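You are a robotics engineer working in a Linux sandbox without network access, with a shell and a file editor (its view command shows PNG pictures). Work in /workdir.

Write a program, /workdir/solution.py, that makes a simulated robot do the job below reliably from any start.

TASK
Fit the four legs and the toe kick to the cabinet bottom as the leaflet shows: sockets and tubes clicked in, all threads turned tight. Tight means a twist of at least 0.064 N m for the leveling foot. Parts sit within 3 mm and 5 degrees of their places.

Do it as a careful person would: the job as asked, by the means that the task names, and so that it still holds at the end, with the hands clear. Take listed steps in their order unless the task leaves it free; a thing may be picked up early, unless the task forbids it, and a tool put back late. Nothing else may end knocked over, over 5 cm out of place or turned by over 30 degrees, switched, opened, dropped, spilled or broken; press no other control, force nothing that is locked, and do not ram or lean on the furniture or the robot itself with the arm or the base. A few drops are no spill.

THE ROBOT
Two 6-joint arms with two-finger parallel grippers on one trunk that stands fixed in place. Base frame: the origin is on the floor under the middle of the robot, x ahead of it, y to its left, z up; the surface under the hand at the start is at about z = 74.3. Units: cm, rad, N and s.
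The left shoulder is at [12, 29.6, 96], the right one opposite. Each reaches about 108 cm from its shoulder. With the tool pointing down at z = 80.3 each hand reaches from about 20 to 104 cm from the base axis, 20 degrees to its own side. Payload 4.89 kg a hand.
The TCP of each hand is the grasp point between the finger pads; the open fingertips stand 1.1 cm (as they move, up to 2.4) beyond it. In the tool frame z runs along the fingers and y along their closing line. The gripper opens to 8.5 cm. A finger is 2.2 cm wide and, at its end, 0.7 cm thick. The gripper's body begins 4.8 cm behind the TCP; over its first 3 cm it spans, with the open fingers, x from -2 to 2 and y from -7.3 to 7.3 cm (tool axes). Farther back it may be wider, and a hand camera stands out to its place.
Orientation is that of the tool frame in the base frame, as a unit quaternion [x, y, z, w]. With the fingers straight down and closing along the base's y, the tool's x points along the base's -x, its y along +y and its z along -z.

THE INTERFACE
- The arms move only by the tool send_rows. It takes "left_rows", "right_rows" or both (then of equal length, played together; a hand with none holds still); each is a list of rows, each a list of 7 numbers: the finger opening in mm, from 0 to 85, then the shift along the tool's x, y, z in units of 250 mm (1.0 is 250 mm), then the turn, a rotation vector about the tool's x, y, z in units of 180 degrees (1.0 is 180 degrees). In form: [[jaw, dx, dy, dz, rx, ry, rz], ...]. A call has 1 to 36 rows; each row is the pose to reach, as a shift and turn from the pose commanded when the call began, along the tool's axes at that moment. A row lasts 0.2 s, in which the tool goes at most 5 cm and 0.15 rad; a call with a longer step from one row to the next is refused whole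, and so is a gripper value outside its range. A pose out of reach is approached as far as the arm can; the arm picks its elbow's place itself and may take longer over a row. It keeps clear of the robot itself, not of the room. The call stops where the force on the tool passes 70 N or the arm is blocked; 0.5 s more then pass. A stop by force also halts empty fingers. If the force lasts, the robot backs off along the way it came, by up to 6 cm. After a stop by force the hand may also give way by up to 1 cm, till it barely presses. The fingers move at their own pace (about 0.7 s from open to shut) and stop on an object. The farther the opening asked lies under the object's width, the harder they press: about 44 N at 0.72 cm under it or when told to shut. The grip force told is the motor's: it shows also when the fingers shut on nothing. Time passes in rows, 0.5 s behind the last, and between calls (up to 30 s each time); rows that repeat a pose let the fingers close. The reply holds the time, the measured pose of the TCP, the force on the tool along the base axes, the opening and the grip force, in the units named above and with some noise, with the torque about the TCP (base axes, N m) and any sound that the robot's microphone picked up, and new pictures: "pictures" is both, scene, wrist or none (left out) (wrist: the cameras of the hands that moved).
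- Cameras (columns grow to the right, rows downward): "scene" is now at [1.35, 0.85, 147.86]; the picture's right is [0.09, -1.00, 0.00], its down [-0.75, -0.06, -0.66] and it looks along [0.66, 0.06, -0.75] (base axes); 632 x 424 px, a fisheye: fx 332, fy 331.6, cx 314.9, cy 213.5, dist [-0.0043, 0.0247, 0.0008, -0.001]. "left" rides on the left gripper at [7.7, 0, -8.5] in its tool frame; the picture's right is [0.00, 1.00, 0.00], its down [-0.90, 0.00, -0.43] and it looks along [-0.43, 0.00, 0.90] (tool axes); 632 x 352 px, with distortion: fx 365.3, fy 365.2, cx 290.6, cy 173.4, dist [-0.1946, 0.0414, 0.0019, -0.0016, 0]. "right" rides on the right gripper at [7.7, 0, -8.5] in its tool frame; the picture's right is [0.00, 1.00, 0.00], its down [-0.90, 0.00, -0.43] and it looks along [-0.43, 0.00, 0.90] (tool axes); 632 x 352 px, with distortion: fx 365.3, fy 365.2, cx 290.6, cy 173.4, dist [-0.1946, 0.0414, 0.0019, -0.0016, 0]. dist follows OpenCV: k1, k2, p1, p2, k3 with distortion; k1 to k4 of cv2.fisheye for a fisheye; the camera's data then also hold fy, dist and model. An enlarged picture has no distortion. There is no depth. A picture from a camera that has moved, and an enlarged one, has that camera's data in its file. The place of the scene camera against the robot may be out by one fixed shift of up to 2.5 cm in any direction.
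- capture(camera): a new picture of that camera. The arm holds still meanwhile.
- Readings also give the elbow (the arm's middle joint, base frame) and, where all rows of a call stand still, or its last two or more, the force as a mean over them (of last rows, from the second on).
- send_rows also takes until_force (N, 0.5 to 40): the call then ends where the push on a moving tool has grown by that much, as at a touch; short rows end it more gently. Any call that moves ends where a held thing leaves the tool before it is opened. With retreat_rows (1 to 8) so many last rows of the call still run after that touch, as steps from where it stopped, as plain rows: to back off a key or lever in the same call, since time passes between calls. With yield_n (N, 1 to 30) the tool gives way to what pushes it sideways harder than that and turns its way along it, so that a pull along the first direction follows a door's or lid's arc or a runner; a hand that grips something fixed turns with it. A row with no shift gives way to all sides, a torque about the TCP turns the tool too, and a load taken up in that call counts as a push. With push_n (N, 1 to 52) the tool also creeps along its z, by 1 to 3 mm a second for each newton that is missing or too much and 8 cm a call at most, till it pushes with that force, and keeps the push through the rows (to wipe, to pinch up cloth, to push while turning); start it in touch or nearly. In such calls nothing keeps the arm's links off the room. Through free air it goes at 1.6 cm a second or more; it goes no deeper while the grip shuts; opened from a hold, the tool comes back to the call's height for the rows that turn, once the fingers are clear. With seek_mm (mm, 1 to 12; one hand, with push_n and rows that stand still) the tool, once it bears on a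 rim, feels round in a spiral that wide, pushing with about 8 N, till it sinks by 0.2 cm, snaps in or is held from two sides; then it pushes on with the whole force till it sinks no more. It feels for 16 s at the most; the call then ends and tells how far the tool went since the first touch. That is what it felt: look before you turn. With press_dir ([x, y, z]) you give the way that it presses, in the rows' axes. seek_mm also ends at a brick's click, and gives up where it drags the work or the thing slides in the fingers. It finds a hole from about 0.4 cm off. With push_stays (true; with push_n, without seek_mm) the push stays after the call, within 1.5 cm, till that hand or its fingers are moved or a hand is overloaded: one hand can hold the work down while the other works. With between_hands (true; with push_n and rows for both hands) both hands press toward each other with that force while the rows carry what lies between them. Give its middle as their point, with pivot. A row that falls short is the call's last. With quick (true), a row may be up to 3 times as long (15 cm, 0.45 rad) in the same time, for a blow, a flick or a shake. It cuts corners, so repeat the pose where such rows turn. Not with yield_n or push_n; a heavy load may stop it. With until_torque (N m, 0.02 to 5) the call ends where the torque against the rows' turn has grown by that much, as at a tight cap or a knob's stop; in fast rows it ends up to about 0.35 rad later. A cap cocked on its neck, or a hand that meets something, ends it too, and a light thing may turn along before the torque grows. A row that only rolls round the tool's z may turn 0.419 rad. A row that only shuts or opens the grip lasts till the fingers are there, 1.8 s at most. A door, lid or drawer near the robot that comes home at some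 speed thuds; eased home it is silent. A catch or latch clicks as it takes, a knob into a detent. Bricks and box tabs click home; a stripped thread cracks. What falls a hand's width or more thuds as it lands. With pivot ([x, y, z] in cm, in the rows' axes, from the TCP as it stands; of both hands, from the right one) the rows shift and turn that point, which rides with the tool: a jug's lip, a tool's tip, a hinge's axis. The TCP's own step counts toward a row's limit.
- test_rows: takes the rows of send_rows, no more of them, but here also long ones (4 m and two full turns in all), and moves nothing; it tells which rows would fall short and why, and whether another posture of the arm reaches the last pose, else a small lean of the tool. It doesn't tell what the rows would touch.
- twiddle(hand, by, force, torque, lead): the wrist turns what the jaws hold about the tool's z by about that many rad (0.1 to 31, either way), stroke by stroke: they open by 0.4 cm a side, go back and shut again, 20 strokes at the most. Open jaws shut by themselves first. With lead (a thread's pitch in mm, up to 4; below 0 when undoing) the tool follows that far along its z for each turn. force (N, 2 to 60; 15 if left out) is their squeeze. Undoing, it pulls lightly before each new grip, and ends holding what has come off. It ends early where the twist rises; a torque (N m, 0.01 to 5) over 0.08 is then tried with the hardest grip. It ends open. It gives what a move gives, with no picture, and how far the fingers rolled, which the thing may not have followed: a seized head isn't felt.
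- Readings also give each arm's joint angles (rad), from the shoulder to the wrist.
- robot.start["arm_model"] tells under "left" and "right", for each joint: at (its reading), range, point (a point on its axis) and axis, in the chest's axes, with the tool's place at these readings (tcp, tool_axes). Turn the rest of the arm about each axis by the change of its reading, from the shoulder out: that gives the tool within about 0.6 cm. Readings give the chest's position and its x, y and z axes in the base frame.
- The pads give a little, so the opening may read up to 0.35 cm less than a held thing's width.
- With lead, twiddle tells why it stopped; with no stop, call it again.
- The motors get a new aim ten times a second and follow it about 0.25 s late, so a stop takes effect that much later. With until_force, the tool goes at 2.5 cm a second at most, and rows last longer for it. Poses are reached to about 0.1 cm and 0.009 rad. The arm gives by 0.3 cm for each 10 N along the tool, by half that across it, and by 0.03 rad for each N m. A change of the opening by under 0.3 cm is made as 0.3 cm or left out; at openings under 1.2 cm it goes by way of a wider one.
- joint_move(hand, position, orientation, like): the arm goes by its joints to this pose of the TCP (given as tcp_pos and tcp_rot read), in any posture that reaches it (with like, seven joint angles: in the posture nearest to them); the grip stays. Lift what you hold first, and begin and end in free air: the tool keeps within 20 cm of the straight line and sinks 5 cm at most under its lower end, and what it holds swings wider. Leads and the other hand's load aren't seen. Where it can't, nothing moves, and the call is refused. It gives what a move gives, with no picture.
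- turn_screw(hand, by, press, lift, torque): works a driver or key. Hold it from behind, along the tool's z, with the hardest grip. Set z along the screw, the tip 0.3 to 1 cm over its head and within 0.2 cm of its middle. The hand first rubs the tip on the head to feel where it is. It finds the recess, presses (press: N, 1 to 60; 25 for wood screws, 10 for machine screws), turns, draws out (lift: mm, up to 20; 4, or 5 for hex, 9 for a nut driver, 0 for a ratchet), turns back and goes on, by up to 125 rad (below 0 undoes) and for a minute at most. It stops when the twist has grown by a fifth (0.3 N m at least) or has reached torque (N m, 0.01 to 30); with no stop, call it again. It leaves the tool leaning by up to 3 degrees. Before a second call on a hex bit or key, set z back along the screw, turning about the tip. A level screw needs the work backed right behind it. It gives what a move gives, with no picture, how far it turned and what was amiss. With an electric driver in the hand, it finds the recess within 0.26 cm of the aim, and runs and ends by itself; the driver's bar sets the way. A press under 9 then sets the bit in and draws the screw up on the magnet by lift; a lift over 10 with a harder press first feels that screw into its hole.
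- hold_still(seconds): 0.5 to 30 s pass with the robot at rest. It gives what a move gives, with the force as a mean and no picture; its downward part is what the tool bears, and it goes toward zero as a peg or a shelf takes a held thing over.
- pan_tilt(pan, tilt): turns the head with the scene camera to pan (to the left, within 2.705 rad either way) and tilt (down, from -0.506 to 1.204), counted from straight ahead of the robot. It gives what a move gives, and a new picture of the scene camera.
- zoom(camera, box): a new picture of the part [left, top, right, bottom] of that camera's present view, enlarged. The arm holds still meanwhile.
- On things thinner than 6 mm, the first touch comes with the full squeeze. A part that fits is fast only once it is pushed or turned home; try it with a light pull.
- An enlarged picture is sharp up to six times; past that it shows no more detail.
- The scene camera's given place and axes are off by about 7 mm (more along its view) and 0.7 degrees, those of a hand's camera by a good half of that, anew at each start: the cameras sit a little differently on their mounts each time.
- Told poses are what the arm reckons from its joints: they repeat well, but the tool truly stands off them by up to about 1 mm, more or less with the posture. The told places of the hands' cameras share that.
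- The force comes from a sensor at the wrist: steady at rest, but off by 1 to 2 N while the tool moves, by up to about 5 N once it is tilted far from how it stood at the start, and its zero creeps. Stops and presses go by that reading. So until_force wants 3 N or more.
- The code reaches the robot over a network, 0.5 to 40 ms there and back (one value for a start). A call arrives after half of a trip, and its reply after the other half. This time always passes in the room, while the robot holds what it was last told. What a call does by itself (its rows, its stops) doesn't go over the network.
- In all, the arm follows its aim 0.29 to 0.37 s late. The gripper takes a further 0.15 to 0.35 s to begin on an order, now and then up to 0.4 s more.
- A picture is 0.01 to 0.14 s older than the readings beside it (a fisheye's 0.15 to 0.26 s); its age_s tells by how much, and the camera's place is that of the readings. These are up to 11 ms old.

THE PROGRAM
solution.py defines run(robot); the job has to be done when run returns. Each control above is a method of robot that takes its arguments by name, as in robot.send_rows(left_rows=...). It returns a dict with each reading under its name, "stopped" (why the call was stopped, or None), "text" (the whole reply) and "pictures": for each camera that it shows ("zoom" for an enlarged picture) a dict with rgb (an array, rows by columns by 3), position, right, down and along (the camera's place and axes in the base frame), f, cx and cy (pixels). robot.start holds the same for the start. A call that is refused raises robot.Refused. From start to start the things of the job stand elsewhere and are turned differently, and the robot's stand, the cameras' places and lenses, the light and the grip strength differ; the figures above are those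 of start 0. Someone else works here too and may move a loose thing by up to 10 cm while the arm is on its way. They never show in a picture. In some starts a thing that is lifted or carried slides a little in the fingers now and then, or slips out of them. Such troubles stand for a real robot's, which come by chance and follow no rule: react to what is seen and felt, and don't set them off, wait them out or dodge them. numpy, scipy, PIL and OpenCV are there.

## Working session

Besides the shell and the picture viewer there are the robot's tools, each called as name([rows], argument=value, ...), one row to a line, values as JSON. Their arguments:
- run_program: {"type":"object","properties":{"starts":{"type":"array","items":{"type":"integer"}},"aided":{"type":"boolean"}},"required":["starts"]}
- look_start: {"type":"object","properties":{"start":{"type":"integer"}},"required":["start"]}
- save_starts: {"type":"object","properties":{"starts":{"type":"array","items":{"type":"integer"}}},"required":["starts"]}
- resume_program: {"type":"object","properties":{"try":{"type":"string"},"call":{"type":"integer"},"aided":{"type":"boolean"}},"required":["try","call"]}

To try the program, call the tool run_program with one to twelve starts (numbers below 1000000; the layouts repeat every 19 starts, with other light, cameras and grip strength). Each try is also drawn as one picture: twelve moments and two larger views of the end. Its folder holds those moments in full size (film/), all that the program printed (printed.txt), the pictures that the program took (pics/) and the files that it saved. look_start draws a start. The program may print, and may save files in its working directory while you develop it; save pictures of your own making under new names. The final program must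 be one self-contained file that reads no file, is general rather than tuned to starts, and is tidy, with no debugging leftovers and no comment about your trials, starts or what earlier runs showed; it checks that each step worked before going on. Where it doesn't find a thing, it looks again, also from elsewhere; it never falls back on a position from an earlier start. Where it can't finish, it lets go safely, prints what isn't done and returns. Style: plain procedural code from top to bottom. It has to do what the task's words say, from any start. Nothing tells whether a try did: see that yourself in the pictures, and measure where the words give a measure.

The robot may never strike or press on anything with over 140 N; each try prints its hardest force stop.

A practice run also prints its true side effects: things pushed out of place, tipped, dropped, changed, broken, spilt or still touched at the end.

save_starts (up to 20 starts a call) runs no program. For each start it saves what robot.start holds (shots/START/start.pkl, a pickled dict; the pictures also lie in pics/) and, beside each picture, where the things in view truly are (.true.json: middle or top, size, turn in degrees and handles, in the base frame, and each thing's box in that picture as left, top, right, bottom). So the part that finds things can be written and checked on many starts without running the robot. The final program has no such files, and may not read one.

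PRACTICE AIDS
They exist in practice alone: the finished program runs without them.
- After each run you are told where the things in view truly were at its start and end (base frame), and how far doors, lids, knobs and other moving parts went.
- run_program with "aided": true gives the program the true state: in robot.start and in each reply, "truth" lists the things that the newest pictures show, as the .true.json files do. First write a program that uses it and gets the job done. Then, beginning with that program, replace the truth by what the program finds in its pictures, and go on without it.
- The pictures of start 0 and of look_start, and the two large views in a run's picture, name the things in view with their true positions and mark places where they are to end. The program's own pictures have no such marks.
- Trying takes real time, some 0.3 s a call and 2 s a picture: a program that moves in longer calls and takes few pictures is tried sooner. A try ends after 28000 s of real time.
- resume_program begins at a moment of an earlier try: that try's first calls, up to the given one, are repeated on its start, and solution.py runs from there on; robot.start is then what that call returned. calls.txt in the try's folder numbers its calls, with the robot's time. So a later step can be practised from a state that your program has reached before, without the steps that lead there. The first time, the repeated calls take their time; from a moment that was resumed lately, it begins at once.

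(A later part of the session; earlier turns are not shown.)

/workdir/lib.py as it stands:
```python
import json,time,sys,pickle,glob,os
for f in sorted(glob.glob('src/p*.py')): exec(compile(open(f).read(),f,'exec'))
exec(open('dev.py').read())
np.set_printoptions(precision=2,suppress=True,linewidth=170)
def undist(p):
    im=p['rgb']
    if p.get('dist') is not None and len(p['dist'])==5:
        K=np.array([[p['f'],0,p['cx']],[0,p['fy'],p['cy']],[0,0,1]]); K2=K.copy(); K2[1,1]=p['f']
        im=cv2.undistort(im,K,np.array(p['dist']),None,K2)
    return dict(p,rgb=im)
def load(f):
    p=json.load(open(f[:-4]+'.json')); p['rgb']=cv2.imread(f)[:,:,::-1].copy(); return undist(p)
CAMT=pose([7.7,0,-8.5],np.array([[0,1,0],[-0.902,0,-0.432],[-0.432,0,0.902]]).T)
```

```bash
cd /workdir && cat src/p3.py
```

```text
# ---------------------------------------------------------------- room and reach

ARM_BASE = {"left": np.array([6.0, 42, 96]), "right": np.array([6.0, -42, 96])}
LONGEST_STRETCH = 81.4
DOWN = np.diag([-1.0, 1, -1])
CAMERA_PLACE, CAMERA_AXIS = np.array([7.7, 0, -8.5]), unit(np.array([-0.43, 0, 0.9]))


def tool_rotation(heading, tilt=0.0):
    """Fingers down, camera on the side away from the heading, then tipped toward the heading."""
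    return turn(Z, heading) @ turn(Y, -np.asarray(tilt)) @ DOWN


def arm_posture(hand, tools):
    """Swing, pitch, lean and roll of the wrist, stretch of the arm, and points along the wrist."""
    along, camera_side = tools[..., :3, 2], tools[..., :3, 0]
    wrist = tools[..., :3, 3] - 24.2 * along
    offset = wrist - ARM_BASE[hand]
    swing = np.arctan2(offset[..., 1], offset[..., 0]) + SIDE[hand] * np.arcsin(13.4 / length(offset[..., :2]).clip(14))
    outward = np.stack([np.cos(swing), np.sin(swing), 0 * swing], -1)
    across = np.cross(Z, outward)
    link = unit(np.cross(along, across))
    joint = wrist - 10 * link
    stretch = np.hypot(((joint - ARM_BASE[hand]) * outward).sum(-1), joint[..., 2] - ARM_BASE[hand][2])
    angles = np.stack([swing, np.arctan2(link[..., 2], (link * outward).sum(-1)), np.arcsin((along * across).sum(-1).clip(-1, 1)),
                       np.arctan2((np.cross(link, camera_side) * along).sum(-1), -(link * camera_side).sum(-1))], -1)
    points = [wrist, (wrist + joint) / 2] + [joint + SIDE[hand] * side * across for side in (0, 7, 13)]
    return angles, stretch, np.stack(points, -2)


def wrist_rotation(angles):
    swing, pitch, lean, roll = np.moveaxis(angles, -1, 0)
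    return turn(Z, swing) @ turn(Y, -pitch) @ turn(X, lean) @ turn(Z, roll) @ DOWN


def strain(hand, tools, rise=0.0):
    """How awkward poses are for an arm that must also get so much higher; infinite out of reach."""
    angles, stretch, points = arm_posture(hand, shifted(tools, rise * Z))
    _, pitch, lean, roll = np.moveaxis(angles, -1, 0)
    possible = (stretch < LONGEST_STRETCH) & (abs(roll) < 2.95) & (abs(lean) < 1.05) & (pitch > -0.9) & (pitch < 1.3)
    possible &= (points[..., 0].min(-1) > 14) & (length(points[..., :2]).min(-1) > 28)
    possible &= abs(points[..., 1] - state["room"][1, 3]).max(-1) < 78
    cost = 0.015 * (stretch - 74).clip(0) ** 2 + 0.04 * roll ** 2 + 0.3 * lean ** 2 + 0.8 * pitch.clip(max=0) ** 2
    return np.where(possible, cost, np.inf)


def within_reach(hand, tools):
    """The poses, drawn in toward the shoulder as far as it takes."""
    for _ in range(4):
        excess = (arm_posture(hand, tools)[1] - LONGEST_STRETCH + 0.05).clip(0)
        tools = shifted(tools, unit((ARM_BASE[hand] - tools[..., :3, 3]) * (X + Y)) * 1.1 * excess[..., None])
    return tools


def gripper_balls(width):
    """The gripper and its camera as balls in the tool frame: x, y, z and radius."""
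    tip, half = fingertip(width), width / 2
    finger = [(x, half + 0.35, tip - back, 0.37) for x in (-0.8, 0, 0.8) for back in (0.33, 1.1)]
    finger += [(x, half + 0.65, tip - 0.05, 0) for x in (-1.05, 1.05)]
    finger += [(side * x, y, z, radius) for side in (-1, 1) for x, y, z, radius in (
        (0.5, half + 0.65, tip - 2, 0.65), (0.5, half + 0.7, tip - 3.1, 0.7), (0.4, half + 1, tip - 4.3, 1.1),
        (0.8, half + 1.9, tip - 5.6, 1.2), (0.7, min(half + 2.2, 6), tip - 7, 1.4), (0.3, 5.3, -8, 2))]
    body = [(0, y, -6.8, 2) for y in (-2, 0, 2)] + [(0, 0, z, 4.2) for z in (-11, -14.5, -18, -21)]
    return np.vstack([finger, np.multiply(finger, [1, -1, 1, 1]), body, [(8.2, 0, -9.6, 3.4), (-4, 0, -9.8, 3)]])


def footprint(points):
    """An upright prism round some points: middle, direction, half sides, corner radius and top."""
    hull = cv2.convexHull(points[:, :2].astype(np.float32))
    (x, y), (first, second), degrees = cv2.minAreaRect(hull)
    radius = min(first, second) / 2 if cv2.contourArea(hull) < 0.88 * first * second else 0
    angle = math.radians(degrees)
    return [x, y, math.cos(angle), math.sin(angle), first / 2 - radius, second / 2 - radius, radius, points[:, 2].max()]


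def seat(kind, leg, height=None):
    """The pose of a part on a leg, fitted unless a height over the panel is given."""
    return state["panel"] @ pose([*leg, SEATED[kind] if height is None else height])


def fitted_pieces(kinds=PARTS, without=None):
    """The pieces of the parts fitted so far, in the panel's frame."""
    return [apply(place, piece) for (kind, leg), place in state["fitted"].items()
            if kind in kinds and leg != without for piece in SHAPE[kind][:3 if kind == "clip" else 2]]


def obstacles(without_part=None, without_leg=None):
    solids = [apply(state["panel"], piece) for piece in SHAPE["panel"] + fitted_pieces(without=without_leg)]
    solids += state["walls"] + [state["room"][:3, 3] + piece for piece in ROOM]
    if state["holder"] is not None:
        solids.append(apply(state["holder"], VERTICES["holder"]))
    if state["stand"] is not None:
        solids.append(apply(state["stand"], block((-2.3, 2.3), (-5.1, 5.1), [1.5])))
    if state["board"] is not None:
        solids += [apply(state["board"], piece) for piece in SHAPE["board"] + BRACKETS]
    for part in state["loose"]:
        if part is not without_part:
            solids += [apply(part["pose"], piece) for piece in SHAPE[part["kind"]][:3]]
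    return np.array([footprint(points) for points in solids])


def distance_to(prisms, points):
    """Signed distance from each point to the nearest prism, up to 10 cm."""
    nearest = np.full(points.shape[:-1], 10.0)
    for x, y, cos, sin, half_x, half_y, radius, top in prisms:
        size = half_x + half_y + radius + 10
        near = (points[..., 2] < top + 10) & (abs(points[..., 1] - y) < size) & (abs(points[..., 0] - x) < size)
        dx, dy, above = (points[near] - [x, y, top]).T
        u, v = abs(dx * cos + dy * sin) - half_x, abs(dy * cos - dx * sin) - half_y
        beside = np.hypot(u.clip(0), v.clip(0)) + np.maximum(u, v).clip(max=0) - radius
        nearest[near] = np.minimum(nearest[near], np.hypot(beside.clip(0), above.clip(0)) + np.maximum(beside, above).clip(max=0))
    return nearest


def clearance(hand, tools, width, prisms, floor, load=np.zeros((0, 3))):
    """The gap between each pose of the hand, with its load, and what stands higher than the floor."""
    balls = np.vstack([gripper_balls(width), np.c_[load, np.zeros(len(load))]])
    centres = balls[:, :3] @ np.swapaxes(tools[..., :3, :3], -1, -2) + tools[..., None, :3, 3]
    centres = np.concatenate([centres, arm_posture(hand, tools)[2]], -2)
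    radii = np.append(balls[:, 3], [6.5] * 5)
    gaps = (distance_to(prisms[prisms[:, 7] > floor + 0.35], centres) - radii).min(-1)
    return np.where((centres[..., 2] - radii).min(-1) > floor + 0.05, gaps, -1)


def blocked(eyes, points, prisms):
    """The share of the points that each eye can't see."""
    rays = unit(eyes[..., None, :] - points)
    probes = points[:, None] + rays[..., None, :] * np.arange(1, 16, 0.7)[:, None]
    return (distance_to(prisms, probes) < 0).any(-1).mean(-1)


# ---------------------------------------------------------------- choosing grasps

# The ways to hold each part, the usual one first: the width across the pads, the point in the
# middle between them, the hand's headings, and the grips. A grip tells at what height the fingers'
# middle line passes over that point and how far below it the fingertips may come.
BESIDE_HEAD = [angle for angle in circle_angles(24) if abs(math.sin(angle)) < 0.72]
HOLDS = {
    "socket": [(4.0, (0, 0), circle_angles(24), [(3.0, 1.25)]), (5.4, (0, 0), circle_angles(4), [(1.25, 1.2)])],
    "tube": [(3.4, (0, 0), circle_angles(48), [(5.6, 1.6), (4.4, 1.6), (7.0, 1.6), (5.6, 0.5), (3.2, 0.5), (7.4, 0.5)])],
    "clip": [(4.3, (0, 0), BESIDE_HEAD, [(1.4, 1.25)]), (5.9, (-0.8, 0), (-PI / 2, PI / 2), [(1.4, 1.25)]),
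             (1.6, (-3.6, 0), (0, PI), [(1.3, 1.15)])],
    "foot": [(5.05, (0, 0), circle_angles(24), [(2.75, 1.4), (3.0, 0.9)])],
}
# The directions of each part that may point up when it is laid down anew, the best one first.
LAYINGS = {"socket": [Z, leaning(110)], "tube": [X], "clip": [Z, Y, -Y], "foot": [Z, leaning(49), X]}
# The tilts of the hand against the part's axis with which it can be fitted: least, best and most.
FITTING_TILTS = {"socket": (-0.31, 0, 0.8), "tube": (0.55, 0.8, 1.1), "clip": (-0.31, 0, 0.65), "foot": (0, 0, 0.11)}


def squared_up(kind, frame):
    """The same pose, with a round part spun about its axis till its y axis is level."""
    if kind not in ("tube", "foot") or abs(frame[2, 2]) > 0.999:
        return frame
    across = unit(np.cross(frame[:3, 2], Z))
    return pose(frame[:3, 3], np.array([np.cross(across, frame[:3, 2]), across, frame[:3, 2]]).T)


def grasps(kind, frame, hold):
    """Tool poses in the part's frame that come from above, their costs and their tilts."""
    width, centre, headings, grips = hold
    tilts = np.append(np.arange(-21, 21) * 0.15, [0.04, 0.07, 0.1] if kind == "foot" else [])
    heading, tilt, grip = (values.ravel() for values in np.meshgrid(headings, tilts, np.arange(len(grips))))
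    crossing, drop = np.array(grips)[grip].T
    rotations = tool_rotation(heading, tilt)
    pointing = (frame[2, :3] @ rotations)[:, 1:]
    slant = np.arccos(-pointing[:, 1].clip(-1, 1))
    beyond = ((drop - 1.1 * np.sin(slant)) / np.cos(slant).clip(0.3)).clip(0.4, 1.3)
    tools = pose([*centre, 0] + np.outer(crossing, Z) - rotations[:, :, 2] * (fingertip(width) - beyond)[:, None], rotations)
    usable = (abs(pointing[:, 0]) < 0.52) & (pointing[:, 1] < -0.42)
    if kind == "socket" and width < 5:
        usable &= abs(tilt) < 1.2
    costs = 0.25 * grip + 8 * abs(pointing[:, 0]) + 0.5 * (1 + pointing[:, 1])
    return tools[usable], costs[usable], tilt[usable]


def pose_costs(hand, tools, width, prisms, floor, rise, load=np.zeros((0, 3))):
    """The cost of putting the hand at each pose from above."""
    costs = np.maximum(strain(hand, tools), strain(hand, tools, rise))
    reachable = np.isfinite(costs)
    gaps = clearance(hand, tools[reachable], width, prisms, floor, load)
    costs[reachable] += np.where(gaps > 0.05, 0.5 / gaps.clip(0.05, 2), np.inf)
    return costs


def backed_off(tools, distance):
    """The poses moved upward in the plane of the pads."""
    closing = tools[..., :3, 1]
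    return shifted(tools, distance * unit(Z - closing[..., 2:] * closing))


def pick_costs(hand, part, tools, width):
    """Costs of the grasps of a lying part, and for each how far to open the fingers."""
    prisms, floor = obstacles(part), bottom_of(part["kind"], part["pose"])
    openings = width + np.array([1.6, 0.7])
    costs = [np.max([pose_costs(hand, backed_off(part["pose"] @ tools, back), opening, prisms, floor, 2)
                     for back in (0, 2.5)], 0) + extra for opening, extra in zip(openings, (0, 0.8))]
    return np.min(costs, 0), openings[np.argmin(costs, 0)]


def seat_choices(kind, leg):
    count = {"socket": 4, "clip": 1}.get(kind, 36)
    return seat(kind, leg) @ pose(rotation=turn(Z, circle_angles(count)))


def seat_costs(hand, kind, leg, tools, width, without_part=None):
    rise = MOUTH[kind] - SEATED[kind] + 0.6
    return pose_costs(hand, tools, width + 1.6, obstacles(without_part, leg), state["panel"][2, 3], rise)


def cheapest(costs, count):
    order = np.argsort(costs)[:count]
    return order[np.isfinite(costs[order])]


def direct_plan(part, leg):
    """The best grasp, by either hand, with which a part can go straight to its seat."""
    kind = part["kind"]
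    width = HOLDS[kind][0][0]
    tools, costs, tilts = grasps(kind, part["pose"], HOLDS[kind][0])
    least, best, most = FITTING_TILTS[kind]
    fitting = (tilts >= least) & (tilts <= most)
    tools, costs = tools[fitting], (costs + (8 if kind == "foot" else 1.5) * abs(tilts - best))[fitting]
    plan = {"cost": np.inf}
    for hand in HANDS:
        totals, openings = pick_costs(hand, part, tools, width)
        good = cheapest(totals + costs, 40)
        if len(good):
            placing = seat_costs(hand, kind, leg, seat_choices(kind, leg)[:, None] @ tools[good], width, part)
            totals = totals[good] + costs[good] + placing.min(0)
            if totals.min() < plan["cost"]:
                choice = good[totals.argmin()]
                plan = {"cost": totals.min(), "hand": hand, "grasp": tools[choice], "opening": openings[choice],
                        "width": width, "stage": None}
    return plan


def staging_places(kind, up):
    """Poses in which a part can be laid on the middle of the panel or on the table beside it."""
    spots = [apply(state["panel"], spot) for spot in ((-7, 0, 0), (2, 0, 0), (-8, 30, -PANEL_HEIGHT), (-8, -46, -PANEL_HEIGHT))]
    return np.array([resting(kind, turn(Z, heading) @ levelling(up), spot, spot[2]) for spot in spots for heading in circle_angles(12)])


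def staging_costs(hand, kind, places, tools, width, without_part=None):
    """Costs of laying a part at each place with each grasp."""
    prisms, costs = obstacles(without_part), np.full((len(places), len(tools)), np.inf)
    for row, place in zip(costs, places):
        floor, from_above = bottom_of(kind, place), (place @ tools)[:, 2, 2] < -0.42
        if distance_to(prisms[prisms[:, 7] > floor + 0.35], apply(place, VERTICES[kind])).min() > 1.5:
            row[from_above] = pose_costs(hand, place @ tools[from_above], width + 1.6, prisms, floor, 3)
            row += 0.02 * length(place[:3, 3] - state["panel"][:3, 3])
    return costs


def staged_plan(part, leg, hold, up):
    """The best way to lay a part down anew, with a certain direction of it pointing up."""
    kind, width = part["kind"], hold[0]
    tools, costs, _ = grasps(kind, part["pose"], hold)
    places, options = staging_places(kind, up), []
    for hand in HANDS:
        picking, openings = pick_costs(hand, part, tools, width)
        good = cheapest(picking + costs, 80)
        if len(good):
            totals = staging_costs(hand, kind, places, tools[good], width, part) + (picking + costs)[good]
            options += [{"cost": row.min() + 3, "hand": hand, "grasp": tools[choice], "opening": openings[choice], "width": width,
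                         "stage": place} for place, row, choice in zip(places, totals, good[totals.argmin(1)])]
    plan = {"cost": np.inf}
    for option in sorted(options, key=lambda option: option["cost"]):
        if option["cost"] + 1.5 >= plan["cost"]:
            break
        option["cost"] += min(direct_plan({"kind": kind, "pose": option["stage"]}, leg)["cost"], 15)
        plan = min(plan, option, key=lambda option: option["cost"])
    return plan


def plan_for(part, leg):
    """How to get a part to a leg: directly if that is easy, or else by way of laying it down anew."""
    kind = part["kind"]
    part["pose"] = squared_up(kind, part["pose"])
    plan = direct_plan(part, leg)
    for rank, (up, hold) in enumerate(itertools.product(LAYINGS[kind], HOLDS[kind])):
        if plan["cost"] > 6 + 3 * rank:
            staged = staged_plan(part, leg, hold, up)
            plan = min(plan, dict(staged, cost=staged["cost"] + 3 * rank), key=lambda option: option["cost"])
    return dict(plan, part=part)
```

```bash
cd /workdir && cat src/p4.py
```

```text
# ---------------------------------------------------------------- moving

def command(name, **arguments):
    try:
        reply = getattr(state["robot"], name)(**arguments)
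    except state["robot"].Refused as refusal:
        raise Failed(f"{name} was refused: {refusal}") from None
    if "left_tcp_pos" in reply:
        state["reading"] = reply
    state["snapped"] |= "snap" in reply["text"]
    return reply


def reading(hand, name):
    return state["reading"][f"{hand}_{name}"]


def tool(hand):
    return pose(reading(hand, "tcp_pos"), Rotation.from_quat(reading(hand, "tcp_rot")).as_matrix())


def held_by(hand):
    held = state["held"]
    return held if held and held["hand"] == hand else None


def send(hand, start, path, **options):
    """One call of rows through poses; tells why it was stopped, if it was."""
    steps = inverse(start) @ np.array(path)
    rows = np.c_[np.full(len(path), 10 * state["opening"][hand]), steps[:, :3, 3] / 25, rotation_vector(steps[:, :3, :3]) / PI]
    stopped = command("send_rows", **{f"{hand}_rows": rows.tolist()}, **options)["stopped"]
    held = held_by(hand)
    if held and reading(hand, "width") < 0.7 * held["width"]:
        command("hold_still", seconds=1.5)
        held["width"] = reading(hand, "width")
        state["held"] = held if held["width"] > 0.25 else None
        raise Failed(f"the {held['kind']} slipped from the grip")
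    return stopped


def stand(hand, rows, **options):
    return send(hand, np.eye(4), [np.eye(4)] * rows, **options)


def set_fingers(hand, opening):
    state["opening"][hand] = min(opening, 8.5)
    stand(hand, 2)


def steps_between(start, goal, stride):
    shift, turning = goal[:3, 3] - start[:3, 3], rotation_vector(start[:3, :3].T @ goal[:3, :3])
    count = max(1, math.ceil(length(shift) / stride), math.ceil(length(turning) / 0.145))
    shares = np.arange(1, count + 1)[:, None] / count
    return list(pose(start[:3, 3] + shares * shift, start[:3, :3] @ Rotation.from_rotvec(shares * turning).as_matrix()))


def move(hand, *goals, stride=4.8, **options):
    """Go through poses in straight lines; tells why the arm was stopped, if it was."""
    path = [tool(hand)]
    for goal in goals + goals[-1:]:
        path += steps_between(path[-1], goal, stride)
    for first in range(0, len(path) - 1, 20):
        stopped = send(hand, path[first], path[first + 1:first + 21], **options)
        if stopped:
            return stopped
    return None


def miss(hand, goal):
    """How far the hand is from a pose, with turns counted at a lever of 10 cm."""
    error = inverse(goal) @ tool(hand)
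    return max(length(error[:3, 3]), 10 * length(rotation_vector(error[:3, :3])))


def go(hand, *goals, within=1.0, stride=4.8):
    """Move through free air, and correct the arrival if it is not within a tolerance."""
    for _ in range(3):
        stopped = move(hand, *goals, stride=stride)
        if stopped:
            raise Failed(f"the {hand} arm was stopped: {stopped}")
        if miss(hand, goals[-1]) < within:
            return
        goals = goals[-1:]
    if miss(hand, goals[-1]) > within + 0.3:
        raise Failed(f"the {hand} arm fell short")


def lift(hand, height, **options):
    """Go straight up, or down if the height is negative; tells why the arm was stopped, if it was."""
    return move(hand, within_reach(hand, shifted(tool(hand), height * Z)), **options)


def load_of(hand):
    """Points of what the hand holds, in the tool frame."""
    held = held_by(hand)
    if not held:
        return np.zeros((0, 3))
    points = VERTICES[held["kind"]]
    return apply(held["pose"], points[::max(1, len(points) // 40) | 1])


def span_of(hand):
    return reading(hand, "width") if held_by(hand) else max(state["opening"][hand], reading(hand, "width"))


def wrist_path(hand, start, goal):
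    """Poses along a straight line, with the joints of the wrist turning evenly."""
    first, last = arm_posture(hand, start)[0], arm_posture(hand, goal)[0]
    shift = goal[:3, 3] - start[:3, 3]
    count = max(1, math.ceil(abs(last - first).sum() / 0.14), math.ceil(length(shift) / 4))
    shares = np.linspace(0, 1, count + 1)[:, None]
    return within_reach(hand, pose(start[:3, 3] + shares * shift, wrist_rotation(first + shares * (last - first))))


def travel(hand, goal, within=1.0, stride=4.8):
    """Go up, over and down to a pose, no higher than it takes to pass everything."""
    for other in HANDS:
        if other != hand:
            park(other)
    state["parked"][hand] = False
    pass_over(hand, goal, within, stride)


def pass_over(hand, goal, within=1.0, stride=4.8):
    start, prisms = tool(hand), obstacles()
    for level in np.arange(min(start[2, 3], goal[2, 3]), 125, 1.5):
        path = wrist_path(hand, *(shifted(end, max(level - end[2, 3], 0) * Z) for end in (start, goal)))
        if clearance(hand, path, span_of(hand), prisms, state["table"] + 4.5, load_of(hand)).min() > 1.8:
            break
    rise, descent = (within_reach(hand, np.array(steps_between(end, shifted(end, (top - end[2, 3]) * Z), stride)))
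                     for end, top in ((start, path[0, 2, 3]), (goal, path[-1, 2, 3])))
    go(hand, *rise, *path, *descent[::-1], goal, within=within, stride=stride)


def parking_pose(hand):
    return pose([42, SIDE[hand] * 42, 118], DOWN)


def park(hand):
    if not state["parked"][hand]:
        pass_over(hand, parking_pose(hand), within=3)
        state["parked"][hand] = True


def downward(hand):
    return (-tool(hand)[2, :3]).tolist()


def ease_off(hand):
    """Rise till the hand hardly presses any more."""
    for _ in range(3):
        push = reading(hand, "ft_force")[2]
        if push > 7:
            lift(hand, 0.03 * push)


# ---------------------------------------------------------------- looking

def hand_picture(hand):
    view = command("capture", camera=hand)["pictures"][hand]
    lens, ideal = (np.array([[view["f"], 0, view["cx"]], [0, fy, view["cy"]], [0, 0, 1]]) for fy in (view["fy"], view["f"]))
    rgb = cv2.undistort(view["rgb"], lens, np.array(view["dist"]), None, ideal)
    picture = make_picture(dict(view, rgb=rgb), hand, state["mount"][hand])
    return hide(picture, finger_pieces(reading(hand, "width")), tool(hand), 0.25)


def turn_head(point):
    tilt = math.atan2(state["head"]["position"][2] - point[2], length(point[:2]))
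    state["head"] = command("pan_tilt", pan=math.atan2(point[1], point[0]), tilt=min(tilt, 1.2))["pictures"]["scene"]


def scene_picture(point, radius):
    """An enlarged picture of the surroundings of a point."""
    view = state["head"]
    local = apply(inverse(camera_pose(view) @ state["mount"]["scene"]), point)
    pixel = [view["cx"], view["cy"]] + view["f"] * math.atan2(length(local[:2]), local[2]) * unit(local[:2])
    size = np.array(view["rgb"].shape[1::-1])
    half = min(view["f"] * math.atan2(radius, length(local)), size[1] / 2 - 1)
    pixel = pixel.clip(half, size - half)
    zoomed = command("zoom", camera="scene", box=[*(pixel - half).tolist(), *(pixel + half).tolist()])["pictures"]["zoom"]
    return make_picture(zoomed, "scene", state["mount"]["scene"])


def aiming(point, rotations, distance, aside=0.0):
    """Tool poses whose camera has a point at a distance, in the middle or some way aside."""
    offset = CAMERA_PLACE + np.multiply.outer(distance, CAMERA_AXIS) + np.multiply.outer(aside, Y)
    return pose(point - np.einsum("...ij,...j->...i", rotations, offset), rotations)


def viewpoint(hand, targets, distance, like=None, asides=(0,), without=(None, None)):
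    """The best pose from which the hand's camera sees some points, and its cost."""
    heading, tilt, farther, aside = (values.ravel() for values in np.meshgrid(
        circle_angles(24), np.arange(-0.3, 0.8, 0.15), (0, 3, 7, 12), asides))
    tools = aiming(targets.mean(0), tool_rotation(heading, tilt), distance + farther, aside)
    costs = strain(hand, tools, 1) + 0.12 * farther + 3 * tilt ** 2
    if like is not None:
        costs += 0.5 * abs(arm_posture(hand, tools)[0] - arm_posture(hand, like)[0]).sum(-1)
    order = np.argsort(costs)[:300]
    tools, costs = tools[order], costs[order]
    costs += 12 * blocked(tools[:, :3, 3] + tools[:, :3, :3] @ CAMERA_PLACE, targets, obstacles(*without))
    costs[clearance(hand, tools, span_of(hand), obstacles(), state["table"] + 4.5, load_of(hand)) < 1.8] = np.inf
    return tools[costs.argmin()], costs.min()


def look(hand, targets, distance, **preferences):
    goal, cost = viewpoint(hand, targets, distance, **preferences)
    if not np.isfinite(cost):
        raise Failed(f"the {hand} camera can't be brought to see the place")
    if not held_by(hand):
        state["opening"][hand] = 8.5
    travel(hand, goal)
    return hand_picture(hand)


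def around(point, radius):
    return point + cylinder(radius, 0, sides=6)


def assembly_outlines():
    """What can be seen of the panel with the parts fitted so far."""
    free = [hole for index, hole in enumerate(HOLES) if ("socket", LEGS[index // 4]) not in state["fitted"]]
    bores = [cylinder(1.33, 3.33 + SEATED["socket"], at=leg) for leg in LEGS
             if ("socket", leg) in state["fitted"] and ("tube", leg) not in state["fitted"]]
    groups = [([cylinder(0.4, 0, at=hole, sides=12) for hole in free] + bores, DIM, Z),
              (fitted_pieces(("socket", "tube")), DARK, None), (fitted_pieces(("foot",)), PALE, None)]
    return OUTLINES["panel"][:1] + [group for group in groups if group[0]]


def measure_panel(picture, leg):
    """Follow the panel, which slides a little on its mat when parts are pushed in."""
    picture = hide(picture, fitted_pieces(("clip",)), state["panel"], 0.1)
    panel, share = fit(assembly_outlines(), state["panel"], [picture], [1, 1, 0.01, 1e-4, 1e-4, 0.03],
                       apply(state["panel"], [*leg, 0]), 0.9)
    if share < 0.3:
        raise Failed("the panel is not where it was")
    state["panel"] = pose(panel[:3, 3], turn(Z, yaw_of(panel)))


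def in_plain_sight(picture, part):
    eye, middle = picture["pose"][:3, 3], middle_of(part["kind"], part["pose"])
    return share_in_sight(picture, part["kind"], part["pose"]) > 0.85 and blocked(eye, around(middle, 1.5), obstacles(part)) == 0


def note_parts(picture):
    """Bring the list of loose parts up to date with a picture."""
    picture = hide(picture, fitted_pieces(), state["panel"], 0.3)
    if state["board"] is not None:
        picture = hide(picture, BRACKETS, state["board"], 0.3)
    found, kept = find_parts(picture), []
    for part in found:
        near = depth_of(picture, part["pose"][:3, 3]) < 34
        part["seen by"] = picture["camera"] if near and part["sight"] > 0.8 else None
    for old in state["loose"]:
        old["seen by"] = None
        twins = [part for part in found if length(middle_of(part["kind"], part["pose"]) - middle_of(old["kind"], old["pose"])) < 3]
        for twin in twins:
            twin["failures"] = old["failures"]
        if twins and all(part["sight"] < 0.8 for part in twins):
            found = [part for part in found if all(part is not twin for twin in twins)]
            kept.append(old)
        elif not twins and not in_plain_sight(picture, old):
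            kept.append(old)
    state["loose"] = kept + found


def survey():
    """Look over the whole table with the scene camera."""
    for hand in HANDS:
        park(hand)
    pictures = [scene_picture(state["panel"][:3, 3] + [3, side, 0], 34) for side in (-36, 36, 0)]
    panel = find_flat(pictures[2], "panel", assembly_outlines(), state["panel"][2, 3], state["panel"][:3, 3], 13)
    if panel is not None and abs(wrapped(yaw_of(panel) - yaw_of(state["panel"]))) < PI / 2:
        state["panel"] = pose(panel[:3, 3], turn(Z, yaw_of(panel)))
    holder = board = None
    for picture, side in zip(pictures, (-30, 30)):
        place = state["panel"][:3, 3] + [0, side, 0]
        if holder is None:
            holder = find_flat(picture, "holder", OUTLINES["holder"], state["table"] + HOLDER_HEIGHT, place, 22)
        if board is None and not (state["held"] and state["held"]["kind"] == "board"):
            board = find_board(picture, place, 22, state["table"] + 0.5)
    if holder is not None:
        state["holder"] = holder
    if board is not None:
        state["board"] = state["stand"] = board
    for picture in pictures:
        note_parts(picture)


def search(kind):
    """Look for a part from the head, then with the hands into the places that it can't see."""
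    def missing():
        return all(part["kind"] != kind for part in state["loose"])

    places = [] if state["board"] is None else [apply(state["board"], [9, y, 1]) for y in (-7, 7)]
    places += [apply(state["panel"], [x, y, 0]) for y in (0, -25, 25, -48, 48) for x in (-8, 14, 30)]
    for place in places:
        if not missing():
            return
        cost, hand = min((viewpoint(hand, around(place, 4), 30)[1], hand) for hand in HANDS)
        if cost < 15:
            note_parts(look(hand, around(place, 4), 30))
    if missing():
        survey()
    if missing():
        raise Failed(f"no {kind} is to be found")


def calibrate_hand(hand):
    """Find how a hand's camera sits on its mount, and with it the panel's pose."""
    middle = apply(state["panel"], [2, 0, 0])
    outward = unit((middle - ARM_BASE[hand]) * (X + Y))
    bearing, pictures = math.atan2(outward[1], outward[0]), []
    for heading, tilt, aside in ((-1.3, 0, 0), (-0.3, 0.35, -8), (0.3, 0.35, 8), (0, -0.1, 0), (1.3, 0, 0)):
        travel(hand, within_reach(hand, aiming(middle, tool_rotation(bearing + heading, tilt), 33, aside)), within=3)
        pictures.append(hand_picture(hand))
    state["mount"][hand], panel = calibrate(pictures, state["panel"], [5, 5, 0.3, 0.1], [0.4] * 3 + [0.012] * 3)
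    return panel


def prepare():
    """Find the panel, calibrate the cameras on its holes and take stock of the table."""
    state["head"] = state["reading"]["pictures"]["scene"]
    for hand in HANDS:
        go(hand, parking_pose(hand), within=3)
    level = state["table"] + PANEL_HEIGHT
    for ahead in ([70, 0], [60, 35], [60, -35]):
        turn_head(np.append(ahead, level))
        rough = find_flat(scene_picture(np.append(ahead, level), 55), "panel", OUTLINES["panel"][:1], level, ahead, 30, rise=2)
        if rough is not None:
            turn_head(rough[:3, 3])
            close_up = scene_picture(rough[:3, 3], 22)
            state["panel"] = find_flat(close_up, "panel", OUTLINES["panel"], level, rough[:3, 3], 6, rise=2)
            if state["panel"] is not None:
                break
    else:
        raise Failed("the panel is not to be found")
    state["panel"][2, 3] = level
    state["room"] = state["panel"]
    overview = scene_picture(state["panel"][:3, 3] + 12 * X, 75)
    state["walls"] = find_walls(overview)
    first, second = (calibrate_hand(hand) for hand in HANDS)
    state["panel"] = pose((first[:3, 3] + second[:3, 3]) / 2, turn(Z, yaw_of(first) + wrapped(yaw_of(second) - yaw_of(first)) / 2))
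    state["room"], state["table"] = state["panel"], state["panel"][2, 3] - PANEL_HEIGHT
    state["mount"]["scene"], _ = calibrate([close_up], state["panel"], [0.01, 0.01, 0.01, 1e-4], [2] * 3 + [0.015] * 3)
    state["walls"] = find_walls(dict(overview, pose=overview["told"] @ state["mount"]["scene"]))
    survey()
```

```bash
cd /workdir && cat src/p5.py src/p7.py
```

```text
# ---------------------------------------------------------------- taking and holding

def choose(kind, leg):
    """The plan for the part of a kind that is easiest to fit."""
    search(kind)
    parts = [part for part in state["loose"] if part["kind"] == kind]
    plans = [plan_for(part, leg) for part in parts]

    def effort(plan):
        part = plan["part"]
        in_the_way = abs(apply(inverse(state["panel"]), part["pose"][:3, 3])).max() < 15
        doubt = 3 * part["failures"] + 4 * max(0.7 - part["score"], 0)
        return plan["cost"] + doubt - 2 * (part["seen by"] == plan.get("hand", "")) - 5 * in_the_way

    return min(plans, key=effort)


def pick(hand, kind, frame, grasp, opening, width):
    """Take hold of a thing from above."""
    goal = frame @ grasp
    state["opening"][hand] = opening
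    travel(hand, backed_off(goal, 3.5), within=0.12)
    move(hand, goal, stride=0.5, until_force=7)
    if miss(hand, goal) > 0.45:
        raise Failed(f"the fingers met something on the way to the {kind}")
    set_fingers(hand, 0)
    if abs(reading(hand, "width") - width + 0.1) > 0.45:
        set_fingers(hand, opening)
        raise Failed(f"the fingers missed the {kind}")
    off = inverse(tool(hand)) @ goal
    along_pads = pose(off[:3, 3] * (X + Z), turn(Y, rotation_vector(off[:3, :3])[1]))
    state["held"] = {"hand": hand, "kind": kind, "width": width, "pose": along_pads @ inverse(grasp)}


def let_go(hand, rise=4):
    held, state["held"] = state["held"], None
    set_fingers(hand, held["width"] + 1.6)
    if rise:
        lift(hand, rise)


def measure_held(picture):
    """Fit the held part's pose in the fingers to a picture; a slight swing is put down to noise."""
    held = state["held"]
    kind, place = held["kind"], tool(held["hand"])
    frame = place @ held["pose"]
    closing, axis = place[:3, 1], frame[:3, 2]
    axes = np.array([closing, unit(np.cross(axis, closing)), axis]).T
    pivot = apply(place, (fingertip(held["width"]) - 1) * Z)

    def fitted(swing, slide, search, swing_spread=0.1):
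        start = shifted(turned(frame, turn(closing, swing), pivot), axes[:, 1:] @ slide)
        result, share = fit(OUTLINES[kind], start, [picture], [0.04, 0.3, 0.3, swing_spread, 0.004, 0.15], pivot, search, axes)
        return share - 0.1 * abs(swing) - 0.04 * length(np.array(slide)), result

    share, best = fitted(0, (0, 0), 0.4)
    if share < 0.75:
        tries = [fitted(swing, slide, 0.6) for swing in (0, -0.25, 0.25, -0.5, 0.5) for slide in ((0, 0), (0, -0.8), (0.8, 0), (-0.8, 0))]
        share, best = max(tries + [(share + 0.05, best)], key=lambda result: result[0])
    if share < 0.35:
        raise Failed(f"the {kind} doesn't sit in the fingers as it should")
    if length(best[:3, 2] - axis) < 0.07:
        best = fitted(0, (best[:3, 3] - frame[:3, 3]) @ axes[:, 1:], 0.3, 0.005)[1]
    held["pose"] = inverse(place) @ best
    return hide(picture, SHAPE[kind], best)


def lay_down(hand, *choices):
    """Lay the held part at the most convenient pose of the first set of poses that has one."""
    held = state["held"]
    kind = held["kind"]
    try:
        measure_held(hand_picture(hand))
        margin = 1.0
    except Failed:
        margin = 4.0
    spins = pose(rotation=turn(Z, circle_angles(72 if kind in ("tube", "foot") else 1)))
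    grasps_now = spins @ inverse(held["pose"])
    for places in choices:
        costs = staging_costs(hand, kind, places, grasps_now, held["width"])
        costs += 5 * abs((places[:, None] @ grasps_now)[..., 2, 1])
        if np.isfinite(costs.min()):
            break
    else:
        raise Failed(f"there is no room to lay the {kind} down")
    place, grasp = np.unravel_index(costs.argmin(), costs.shape)
    goal = places[place] @ grasps_now[grasp]
    travel(hand, shifted(goal, margin * Z), within=0.15)
    lift(hand, -margin - 0.4, stride=0.15, until_force=3.5)
    frame = tool(hand) @ held["pose"]
    let_go(hand)
    state["loose"].append({"kind": kind, "pose": frame, "score": 1, "sight": 1, "seen by": None, "failures": 0})


def fetch(kind, leg):
    """Take up a part in such a way that it can be fitted to a leg."""
    for _ in range(14):
        plan = choose(kind, leg)
        part = plan["part"]
        middle = middle_of(kind, part["pose"])
        hand = plan.get("hand") or min(HANDS, key=lambda hand: length(middle - ARM_BASE[hand]))
        if part["seen by"] != hand:
            like = part["pose"] @ plan["grasp"] if "grasp" in plan else None
            part["failures"] += 0.3
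            note_parts(look(hand, around(middle, 2), 19, like=like, without=(part, None)))
            continue
        if "grasp" not in plan:
            raise Failed(f"the {kind} lies where no hand can take it")
        part["seen by"], part["failures"] = None, part["failures"] + 1
        pick(hand, kind, part["pose"], plan["grasp"], plan["opening"], plan["width"])
        state["loose"] = [dict(other, **{"seen by": None}) for other in state["loose"] if other is not part]
        if plan["stage"] is None:
            return hand
        lift(hand, 5)
        lay_down(hand, plan["stage"][None])
    raise Failed(f"no {kind} could be taken up")


# ---------------------------------------------------------------- fitting

def best_seating(hand, kind, leg):
    """The hand's pose when the part that it holds is seated."""
    held = state["held"]
    tools = seat_choices(kind, leg) @ inverse(held["pose"])
    costs = seat_costs(hand, kind, leg, tools, held["width"])
    costs += 0.1 * abs(arm_posture(hand, tools)[0] - arm_posture(hand, tool(hand))[0]).sum(-1)
    if not np.isfinite(costs.min()):
        raise Failed(f"the {kind} can't be brought to its seat as it is held")
    return tools[costs.argmin()]


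def enter(hand, kind, leg):
    """Look at part and seat, then lower the part till it is in; gives the hand's pose for the end."""
    depth = MOUTH[kind] - SEATED[kind]
    for twist, asides in ((0, (-5, 5)), (0.035, (-7,)), (-0.035, (7,))):
        mouth = seat(kind, leg, MOUTH[kind])[:3, 3]
        picture = look(hand, around(mouth, 2), 21, like=best_seating(hand, kind, leg), asides=asides, without=(None, leg))
        measure_panel(measure_held(picture), leg)
        goal = turned(best_seating(hand, kind, leg), turn(Z, twist * (kind == "socket")), mouth)

        def sunk():
            return goal[2, 3] + depth - tool(hand)[2, 3]

        travel(hand, shifted(goal, (depth + 0.6) * Z), within=0.06)
        move(hand, shifted(goal, (depth - FREE_WAY[kind] - 0.2) * Z), stride=0.12, until_force=7)
        if sunk() < 0.55 * FREE_WAY[kind]:
            stand(hand, 3, push_n=6 if kind == "foot" else 10, seek_mm=4, press_dir=downward(hand))
        if sunk() > 0.55 * FREE_WAY[kind]:
            return goal
        lift(hand, 1.5)
    raise Failed(f"the {kind} didn't find its way in")


def click_in(hand, kind, leg):
    state["snapped"] = False
    goal = enter(hand, kind, leg)
    for force in (12, 25, 38, 51):
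        if not state["snapped"]:
            stand(hand, 5, push_n=force, press_dir=downward(hand))
    ease_off(hand)
    home = state["snapped"] or (tool(hand)[2, 3] - goal[2, 3] < 0.15 and lift(hand, 1, stride=0.1, until_force=5))
    if not home:
        raise Failed(f"the {kind} didn't click in")
    let_go(hand)


def slide_on(hand, kind, leg):
    goal = enter(hand, kind, leg)
    for seeks_left in (3, 2, 1, 0):
        if tool(hand)[2, 3] - goal[2, 3] > 0.3:
            lift(hand, goal[2, 3] - 0.3 - tool(hand)[2, 3], stride=0.4, until_force=6)
        if tool(hand)[2, 3] - goal[2, 3] < 0.6:
            break
        if not seeks_left:
            raise Failed("the clip stuck on the tube")
        stand(hand, 3, push_n=10, seek_mm=3, press_dir=downward(hand))
    ease_off(hand)
    let_go(hand)


def turning_pose(hand, top):
    """The most upright pose in which the hand can turn a foot whose top is at a point."""
    outward = unit((top - ARM_BASE[hand]) * (X + Y))
    for lean in np.arange(0, 0.15, 0.01):
        rotation = tool_rotation(math.atan2(outward[1], outward[0]), lean)
        goal = pose(top + rotation[:, 2] * (2.1 - fingertip(5.05)), rotation)
        if arm_posture(hand, goal)[1] < LONGEST_STRETCH:
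            break
    return goal


def felt_height(hand, leg):
    """The height of a leg's top over the panel, by touch."""
    lift(hand, 3.5)
    set_fingers(hand, 2.6)
    start = tool(hand)
    way = seat("foot", leg, MOUTH["foot"] - 0.3)[:3, 3] - apply(start, fingertip(2.6) * Z)
    move(hand, shifted(start, way * (X + Y)), shifted(start, way), stride=0.2, until_force=4)
    height = apply(tool(hand), np.vstack(finger_pieces(2.6)))[:, 2].min() - state["panel"][2, 3]
    lift(hand, 3)
    return height


def screw_in(hand, kind, leg):
    """Start the foot in its thread, then turn it till it is tight and all the way down."""
    enter(hand, kind, leg)
    start, foot = tool(hand), tool(hand) @ state["held"]["pose"]
    send(hand, start, [turned(start, turn(Z, -angle), foot[:3, 3]) for angle in np.arange(1, 8) * 0.14],
         push_n=4, press_dir=downward(hand))
    top = apply(tool(hand) @ state["held"]["pose"], FOOT_HEIGHT * Z)
    let_go(hand, rise=0)
    for attempt in range(3):
        state["fitted"][kind, leg] = pose([*leg, top[2] - FOOT_HEIGHT - state["panel"][2, 3]])
        goal = turning_pose(hand, top)
        go(hand, *wrist_path(hand, tool(hand), goal), goal, within=0.08, stride=1)
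        if attempt:
            command("twiddle", hand=hand, by=-2, torque=0.2, lead=-4)
        tight = any("rose to the torque" in command("twiddle", hand=hand, by=25, torque=0.11, lead=4)["text"] for _ in range(3))
        state["opening"][hand] = reading(hand, "width")
        height = felt_height(hand, leg) - FOOT_HEIGHT
        if tight and abs(height - SEATED[kind]) < 0.3:
            return
        if height < SEATED[kind] - 0.8:
            del state["fitted"][kind, leg]
            raise Failed("the foot fell out of the tube")
        top = seat(kind, leg, height + FOOT_HEIGHT)[:3, 3]
        set_fingers(hand, 6.7)
    raise Failed("the foot doesn't come tight")


# ---------------------------------------------------------------- the job

def free_hands():
    """Draw the hands up and out of the way; a part that is stuck is left where it is."""
    for hand in HANDS:
        if not state["parked"][hand]:
            held = held_by(hand)
            under_top = state["panel"][2, 3] + 12 - bottom_of(held["kind"], tool(hand) @ held["pose"]) if held else 4
            if lift(hand, max(under_top, 0.1), stride=0.5, until_force=15) and held:
                let_go(hand)
            park(hand)


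def put_aside():
    """Lay the held part on a free spot, or stand the board back in its stand."""
    held = state["held"]
    hand, kind = held["hand"], held["kind"]
    if kind == "board":
        travel(hand, shifted(state["stand"], 3 * Z) @ inverse(held["pose"]), within=0.1, stride=3)
        lift(hand, -3.5, stride=0.2, until_force=6)
        state["board"] = state["stand"]
        let_go(hand)
    else:
        lay_down(hand, staging_places(kind, LAYINGS[kind][0]), staging_places(kind, -held["pose"][2, :3]))


def persist(step, *arguments):
    """Do a step; after a mishap look at everything anew and try it again."""
    for attempt in range(6):
        try:
            if attempt:
                free_hands()
                survey()
            return step(*arguments)
        except Failed as trouble:
            print(f"Trouble: {trouble}")
    raise Failed("a step failed six times")


def install(kind, leg, fitting):
    if (kind, leg) in state["fitted"]:
        raise Failed(f"a {kind} is on its leg but not home")
    if state["held"]:
        put_aside()
    fitting(fetch(kind, leg), kind, leg)
    state["fitted"][kind, leg] = pose([*leg, SEATED[kind]])


def finish():
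    """Put down whatever is still held and clear the hands away."""
    for _ in range(3):
        try:
            if state["held"]:
                free_hands()
            if state["held"]:
                put_aside()
            free_hands()
            return
        except Failed as trouble:
            print(f"Trouble: {trouble}")
    if state["held"]:
        hand = state["held"]["hand"]
        lift(hand, state["table"] - tool(hand)[2, 3], stride=0.5, until_force=5)
        let_go(hand, rise=20)


def run(robot):
    state.update(robot=robot, reading=robot.start, snapped=False, held=None,
                 opening={hand: 8.5 for hand in HANDS}, parked={hand: True for hand in HANDS},
                 mount={camera: np.eye(4) for camera in HANDS + ("scene",)}, table=74.0,
                 room=None, panel=None, holder=None, board=None, stand=None, walls=[], loose=[], fitted={})
    steps = [(kind, install, kind, leg, fitting) for kind, legs, fitting in (
        ("socket", LEGS, click_in), ("tube", LEGS, click_in), ("clip", FRONT_LEGS, slide_on), ("foot", LEGS, screw_in))
        for leg in legs] + [("toe kick", fit_board)]
    try:
        prepare()
        while steps:
            persist(*steps[0][1:])
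            steps.pop(0)
        print("The legs and the toe kick are fitted.")
    except Failed as trouble:
        print(f"Giving up, since {trouble}. Not done: {', '.join(step[0] for step in steps)}.")
    finish()
```

```bash
cd /workdir && cat src/p6.py; cat show.sh rep.py ov.py; ls runs | tail -20
```

```text
# ---------------------------------------------------------------- the toe kick

def find_board(picture, point, radius, level):
    """The standing board, with its brackets on the side on which they are seen, or else the far one."""
    board = find_flat(picture, "board", OUTLINES["board"], level + 10, point, radius)
    if board is None:
        return None
    half_turn = pose(rotation=turn(Z, PI))
    if apply(inverse(board), picture["pose"][:3, 3])[0] < 0:
        board = board @ half_turn
    light = colour_masks(picture)["light"]
    brackets, face = (light[silhouette(picture, pieces, board) > 0] for pieces in (BRACKETS, SHAPE["board"]))
    return board if len(brackets) and np.median(brackets) < 0.6 * np.median(face) else board @ half_turn


def nearest_hand(point):
    return min(HANDS, key=lambda hand: length(point - ARM_BASE[hand]))


def measure_clip(hand, leg):
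    """Look at a clip from the front; gives how far it is turned from its place."""
    head = apply(state["panel"], [leg[0] - 3, leg[1], 4])
    picture = look(hand, around(head, 1), 22, like=pose(head, tool_rotation(yaw_of(state["panel"]))), without=(None, leg))
    measure_panel(picture, leg)
    picture = hide(picture, [cylinder(1.7, 4.4, 9.4), cylinder(2.52, 9.5, 10.9)], seat("clip", leg, 0), 0.05)
    evidence = (2 * colour_masks(picture)["blue"] - 1) * ~picture["hidden"]
    turns = [seat("clip", leg) @ pose(rotation=turn(Z, angle)) for angle in circle_angles(72)]
    guess = max(turns, key=lambda frame: evidence[silhouette(picture, SHAPE["clip"], frame) > 0].sum())
    clip, share = fit(OUTLINES["clip"], guess, [picture], [0.05, 0.05, 0.2, 1e-3, 1e-3, 0.3], guess[:3, 3])
    if share < 0.5:
        raise Failed("a clip is not seen in its place")
    angle = yaw_of(inverse(state["panel"]) @ clip)
    state["fitted"]["clip", leg] = pose([*leg, SEATED["clip"]], turn(Z, angle))
    return angle


def align_clip(hand, leg):
    """Turn a clip by its head till that points to the front."""
    for _ in range(4):
        angle = measure_clip(hand, leg)
        if abs(angle) < 0.1:
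            return
        rotation = tool_rotation(0, 0.45)
        pinch = pose([-3.5, 0, 0.7] - rotation[:, 2] * fingertip(1.6), rotation)
        start, end = (seat("clip", leg) @ pose(rotation=turn(Z, yaw)) @ pinch for yaw in (angle, 0))
        state["opening"][hand] = 3.6
        travel(hand, start @ pose(-5 * Z), within=0.1)
        if not move(hand, start, stride=0.4, until_force=6):
            set_fingers(hand, 1.4)
            axis = seat("clip", leg)[:3, 3]
            move(hand, *(turned(start, turn(Z, -share * angle), axis) for share in np.linspace(0.1, 1, 10)), until_force=8)
            set_fingers(hand, 3.6)
        go(hand, tool(hand) @ pose(-5 * Z))
    raise Failed("a clip can't be turned to the front")


def board_seat(height=0.0, ahead=0.0, twist=0.0):
    return state["panel"] @ pose([FRONT_LEGS[0][0] - BOARD_AHEAD - ahead, 0, height], turn(Z, twist))


def take_board():
    if state["board"] is None:
        raise Failed("the toe kick is not to be found")
    top = apply(state["board"], 10 * Z)
    hand = nearest_hand(top)
    picture = look(hand, around(top, 0.3) + Z, 28, like=pose(top, tool_rotation(wrapped(yaw_of(state["board"]), PI))))
    board = find_board(picture, top, 12, state["board"][2, 3])
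    if board is None:
        raise Failed("the toe kick is not where it was")
    options = pose(8.8 * Z, tool_rotation(np.array([-PI / 2, PI / 2])))
    grasp = options[(strain(hand, board @ options, 5) + strain(hand, board_seat() @ options, 5)).argmin()]
    state["board"] = board
    pick(hand, "board", board, grasp, 4, 1.2)
    state["board"] = None
    lift(hand, 3, stride=1)


def seen_board(picture, place):
    """The board's pose as a picture from the front shows it, within the plane of a pose near it."""
    top = apply(place, 10 * Z)
    fits = [fit(OUTLINES["board"], shifted(turned(place, turn(place[:3, 0], swing), top), -drop * Z), [picture],
                [0.01, 0.01, 1, 0.1, 1e-4, 1e-4], top, 0.6, place[:3, :3]) for swing in np.arange(-3, 4) * 0.06 for drop in (0, 1)]
    board, share = max(fits, key=lambda result: result[1] - 0.05 * board_gap(result[0], place))
    if share < 0.35:
        raise Failed("the toe kick is not seen where it should be")
    shifts = np.arange(-50, 51) * 0.04
    ends = block([-0.6], (-14, 14), np.linspace(0.6, 9.4, 32)) + shifts[:, None, None] * Y
    inner, outer = (sample(np.log(picture["rgb"] + 10), project(picture, apply(board, ends + side * Y))) for side in (-0.12, 0.12))
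    contrasts = length((inner - outer).reshape(len(shifts), 2, 4, 8, 3).mean(3)).mean(2) + 1e-3
    return board @ pose(shifts[(1 / contrasts).sum(1).argmin()] * Y)


def board_gap(first, second):
    """How far apart the brackets are in two poses of the board."""
    brackets = [[1, leg[1], 3.5] for leg in FRONT_LEGS]
    return length(apply(first, brackets) - apply(second, brackets)).max()


def hang_board(hand):
    """Lower the board's brackets over the clips' heads, aiming a little differently each time."""
    held = state["held"]
    grasped = held["pose"]
    travel(hand, board_seat(5, 2) @ inverse(grasped), stride=3)
    for ahead, twist in ((0.14, 0), (0.28, 0), (0, 0), (0.14, 0.012), (0.14, -0.012), (0.42, 0), (-0.14, 0)):
        seen = seen_board(scene_picture(board_seat(10)[:3, 3], 22), tool(hand) @ held["pose"])
        held["pose"] = inverse(tool(hand)) @ seen if board_gap(seen, tool(hand) @ grasped) > 0.35 else grasped
        go(hand, board_seat(4, ahead, twist) @ inverse(held["pose"]), within=0.05, stride=0.6)
        lift(hand, -4.5, stride=0.2, until_force=6)
        height = (tool(hand) @ held["pose"])[2, 3] - state["panel"][2, 3]
        if height < 0.45:
            return
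        lift(hand, 5 - height, stride=0.3, until_force=10)
    raise Failed("the toe kick doesn't slide onto the clips")


def fit_board():
    if state["board"] is not None and length(state["board"][:3, 3] - board_seat()[:3, 3]) < 5:
        take_board()
    carrier = state["held"]["hand"] if state["held"] else None
    for leg in FRONT_LEGS:
        align_clip("left" if carrier == "right" else "right", leg)
    if not carrier:
        take_board()
    hand = state["held"]["hand"]
    hang_board(hand)
    let_go(hand)
    state["board"] = board_seat()
    park(hand)
    picture = scene_picture(board_seat(5)[:3, 3], 22)
    measure_panel(hide(picture, SHAPE["board"], board_seat(), 0.5), (0, 0))
    if board_gap(seen_board(picture, board_seat()), board_seat()) > 0.42:
        raise Failed("the toe kick didn't stay in its place")
#!/bin/bash
# usage: show.sh run from to
grep -v "  saw\|push_n': \(12\|25\)" runs/$1/dev.txt | sed -e 's/send_rows//' -e "s/stopped in row [0-9]* ([a-z]* hand): //" -e "s/the force on the tool changed by as much as was asked.*/TOUCH/" -e "s/the [a-z]* tool went since the first touch/went/" -e "s/, 'press_dir': ''//" -e "s/it sank and bears again, or is held from two sides/SANK/" -e 's/  */ /g' | awk -v a=$2 -v b=$3 '{n=substr($1,2)+0; if(n>=a&&n<=b) print}' | cut -c1-210
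exec(open('lib.py').read())
import zlib,re
def states(run):
    f=open(f'runs/{run}/states.pkl','rb'); S=[]
    try:
        while True: S.append(pickle.load(f))
    except EOFError: pass
    return S
def restore(s):
    state.clear(); state.update(pickle.loads(zlib.decompress(s[2])))
def picture_at(run,n):
    calls=[int(l.split()[0]) for l in open(f'runs/{run}/calls.txt') if l.split()[-1] in ('capture','zoom','pan_tilt')]
    files=sorted((f for f in glob.glob(f'runs/{run}/pics/*.png') if '/000_' not in f),key=lambda f:int(f.split('/')[-1].split('_')[0]))
    f=dict(zip(calls[::-1],files[::-1]))[n]; cam=f.split('_')[-1][:-4]
    if cam=='zoom': return make_picture(load(f),'scene',state['mount']['scene'])
    return hide(make_picture(load(f),cam,state['mount'][cam]),finger_pieces(reading(cam,'width')),tool(cam),0.25)
def nearest_truth(kind,F):
    c=true_centre(kind,F) if kind!='panel' else apply(F,[0,0,-0.9])
    T=[t for t in state.get('truth',[]) if NAMES.get(t['name'])==kind]
    if not T: return c*np.nan,None
    t=min(T,key=lambda t:length(c-t['centre'])); return c-t['centre'],t
import sys,glob,cv2,numpy as np
d=sys.argv[1]; ims=[]
for t in sys.argv[2:]:
    n,tag=t.split('_'); ims.append(cv2.imread(glob.glob(f'runs/{d}/o{int(n):04d}_{tag}*.jpg')[0]))
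h=max(i.shape[0] for i in ims); ims=[np.pad(i,((0,h-i.shape[0]),(0,0),(0,0))) for i in ims]
if len(ims)%2: ims.append(ims[0]*0)
cv2.imwrite('tmp/a.png',np.vstack([np.hstack(ims[i:i+2]) for i in range(0,len(ims),2)]))
010_start3
010_start4
010_start6
010_start7
011_start0
012_start0
013_start0
014_start0
015_start1
015_start10
015_start12
015_start4
015_start7
015_start9
016_start10
016_start12
016_start17
016_start3
016_start4
016_start7
```

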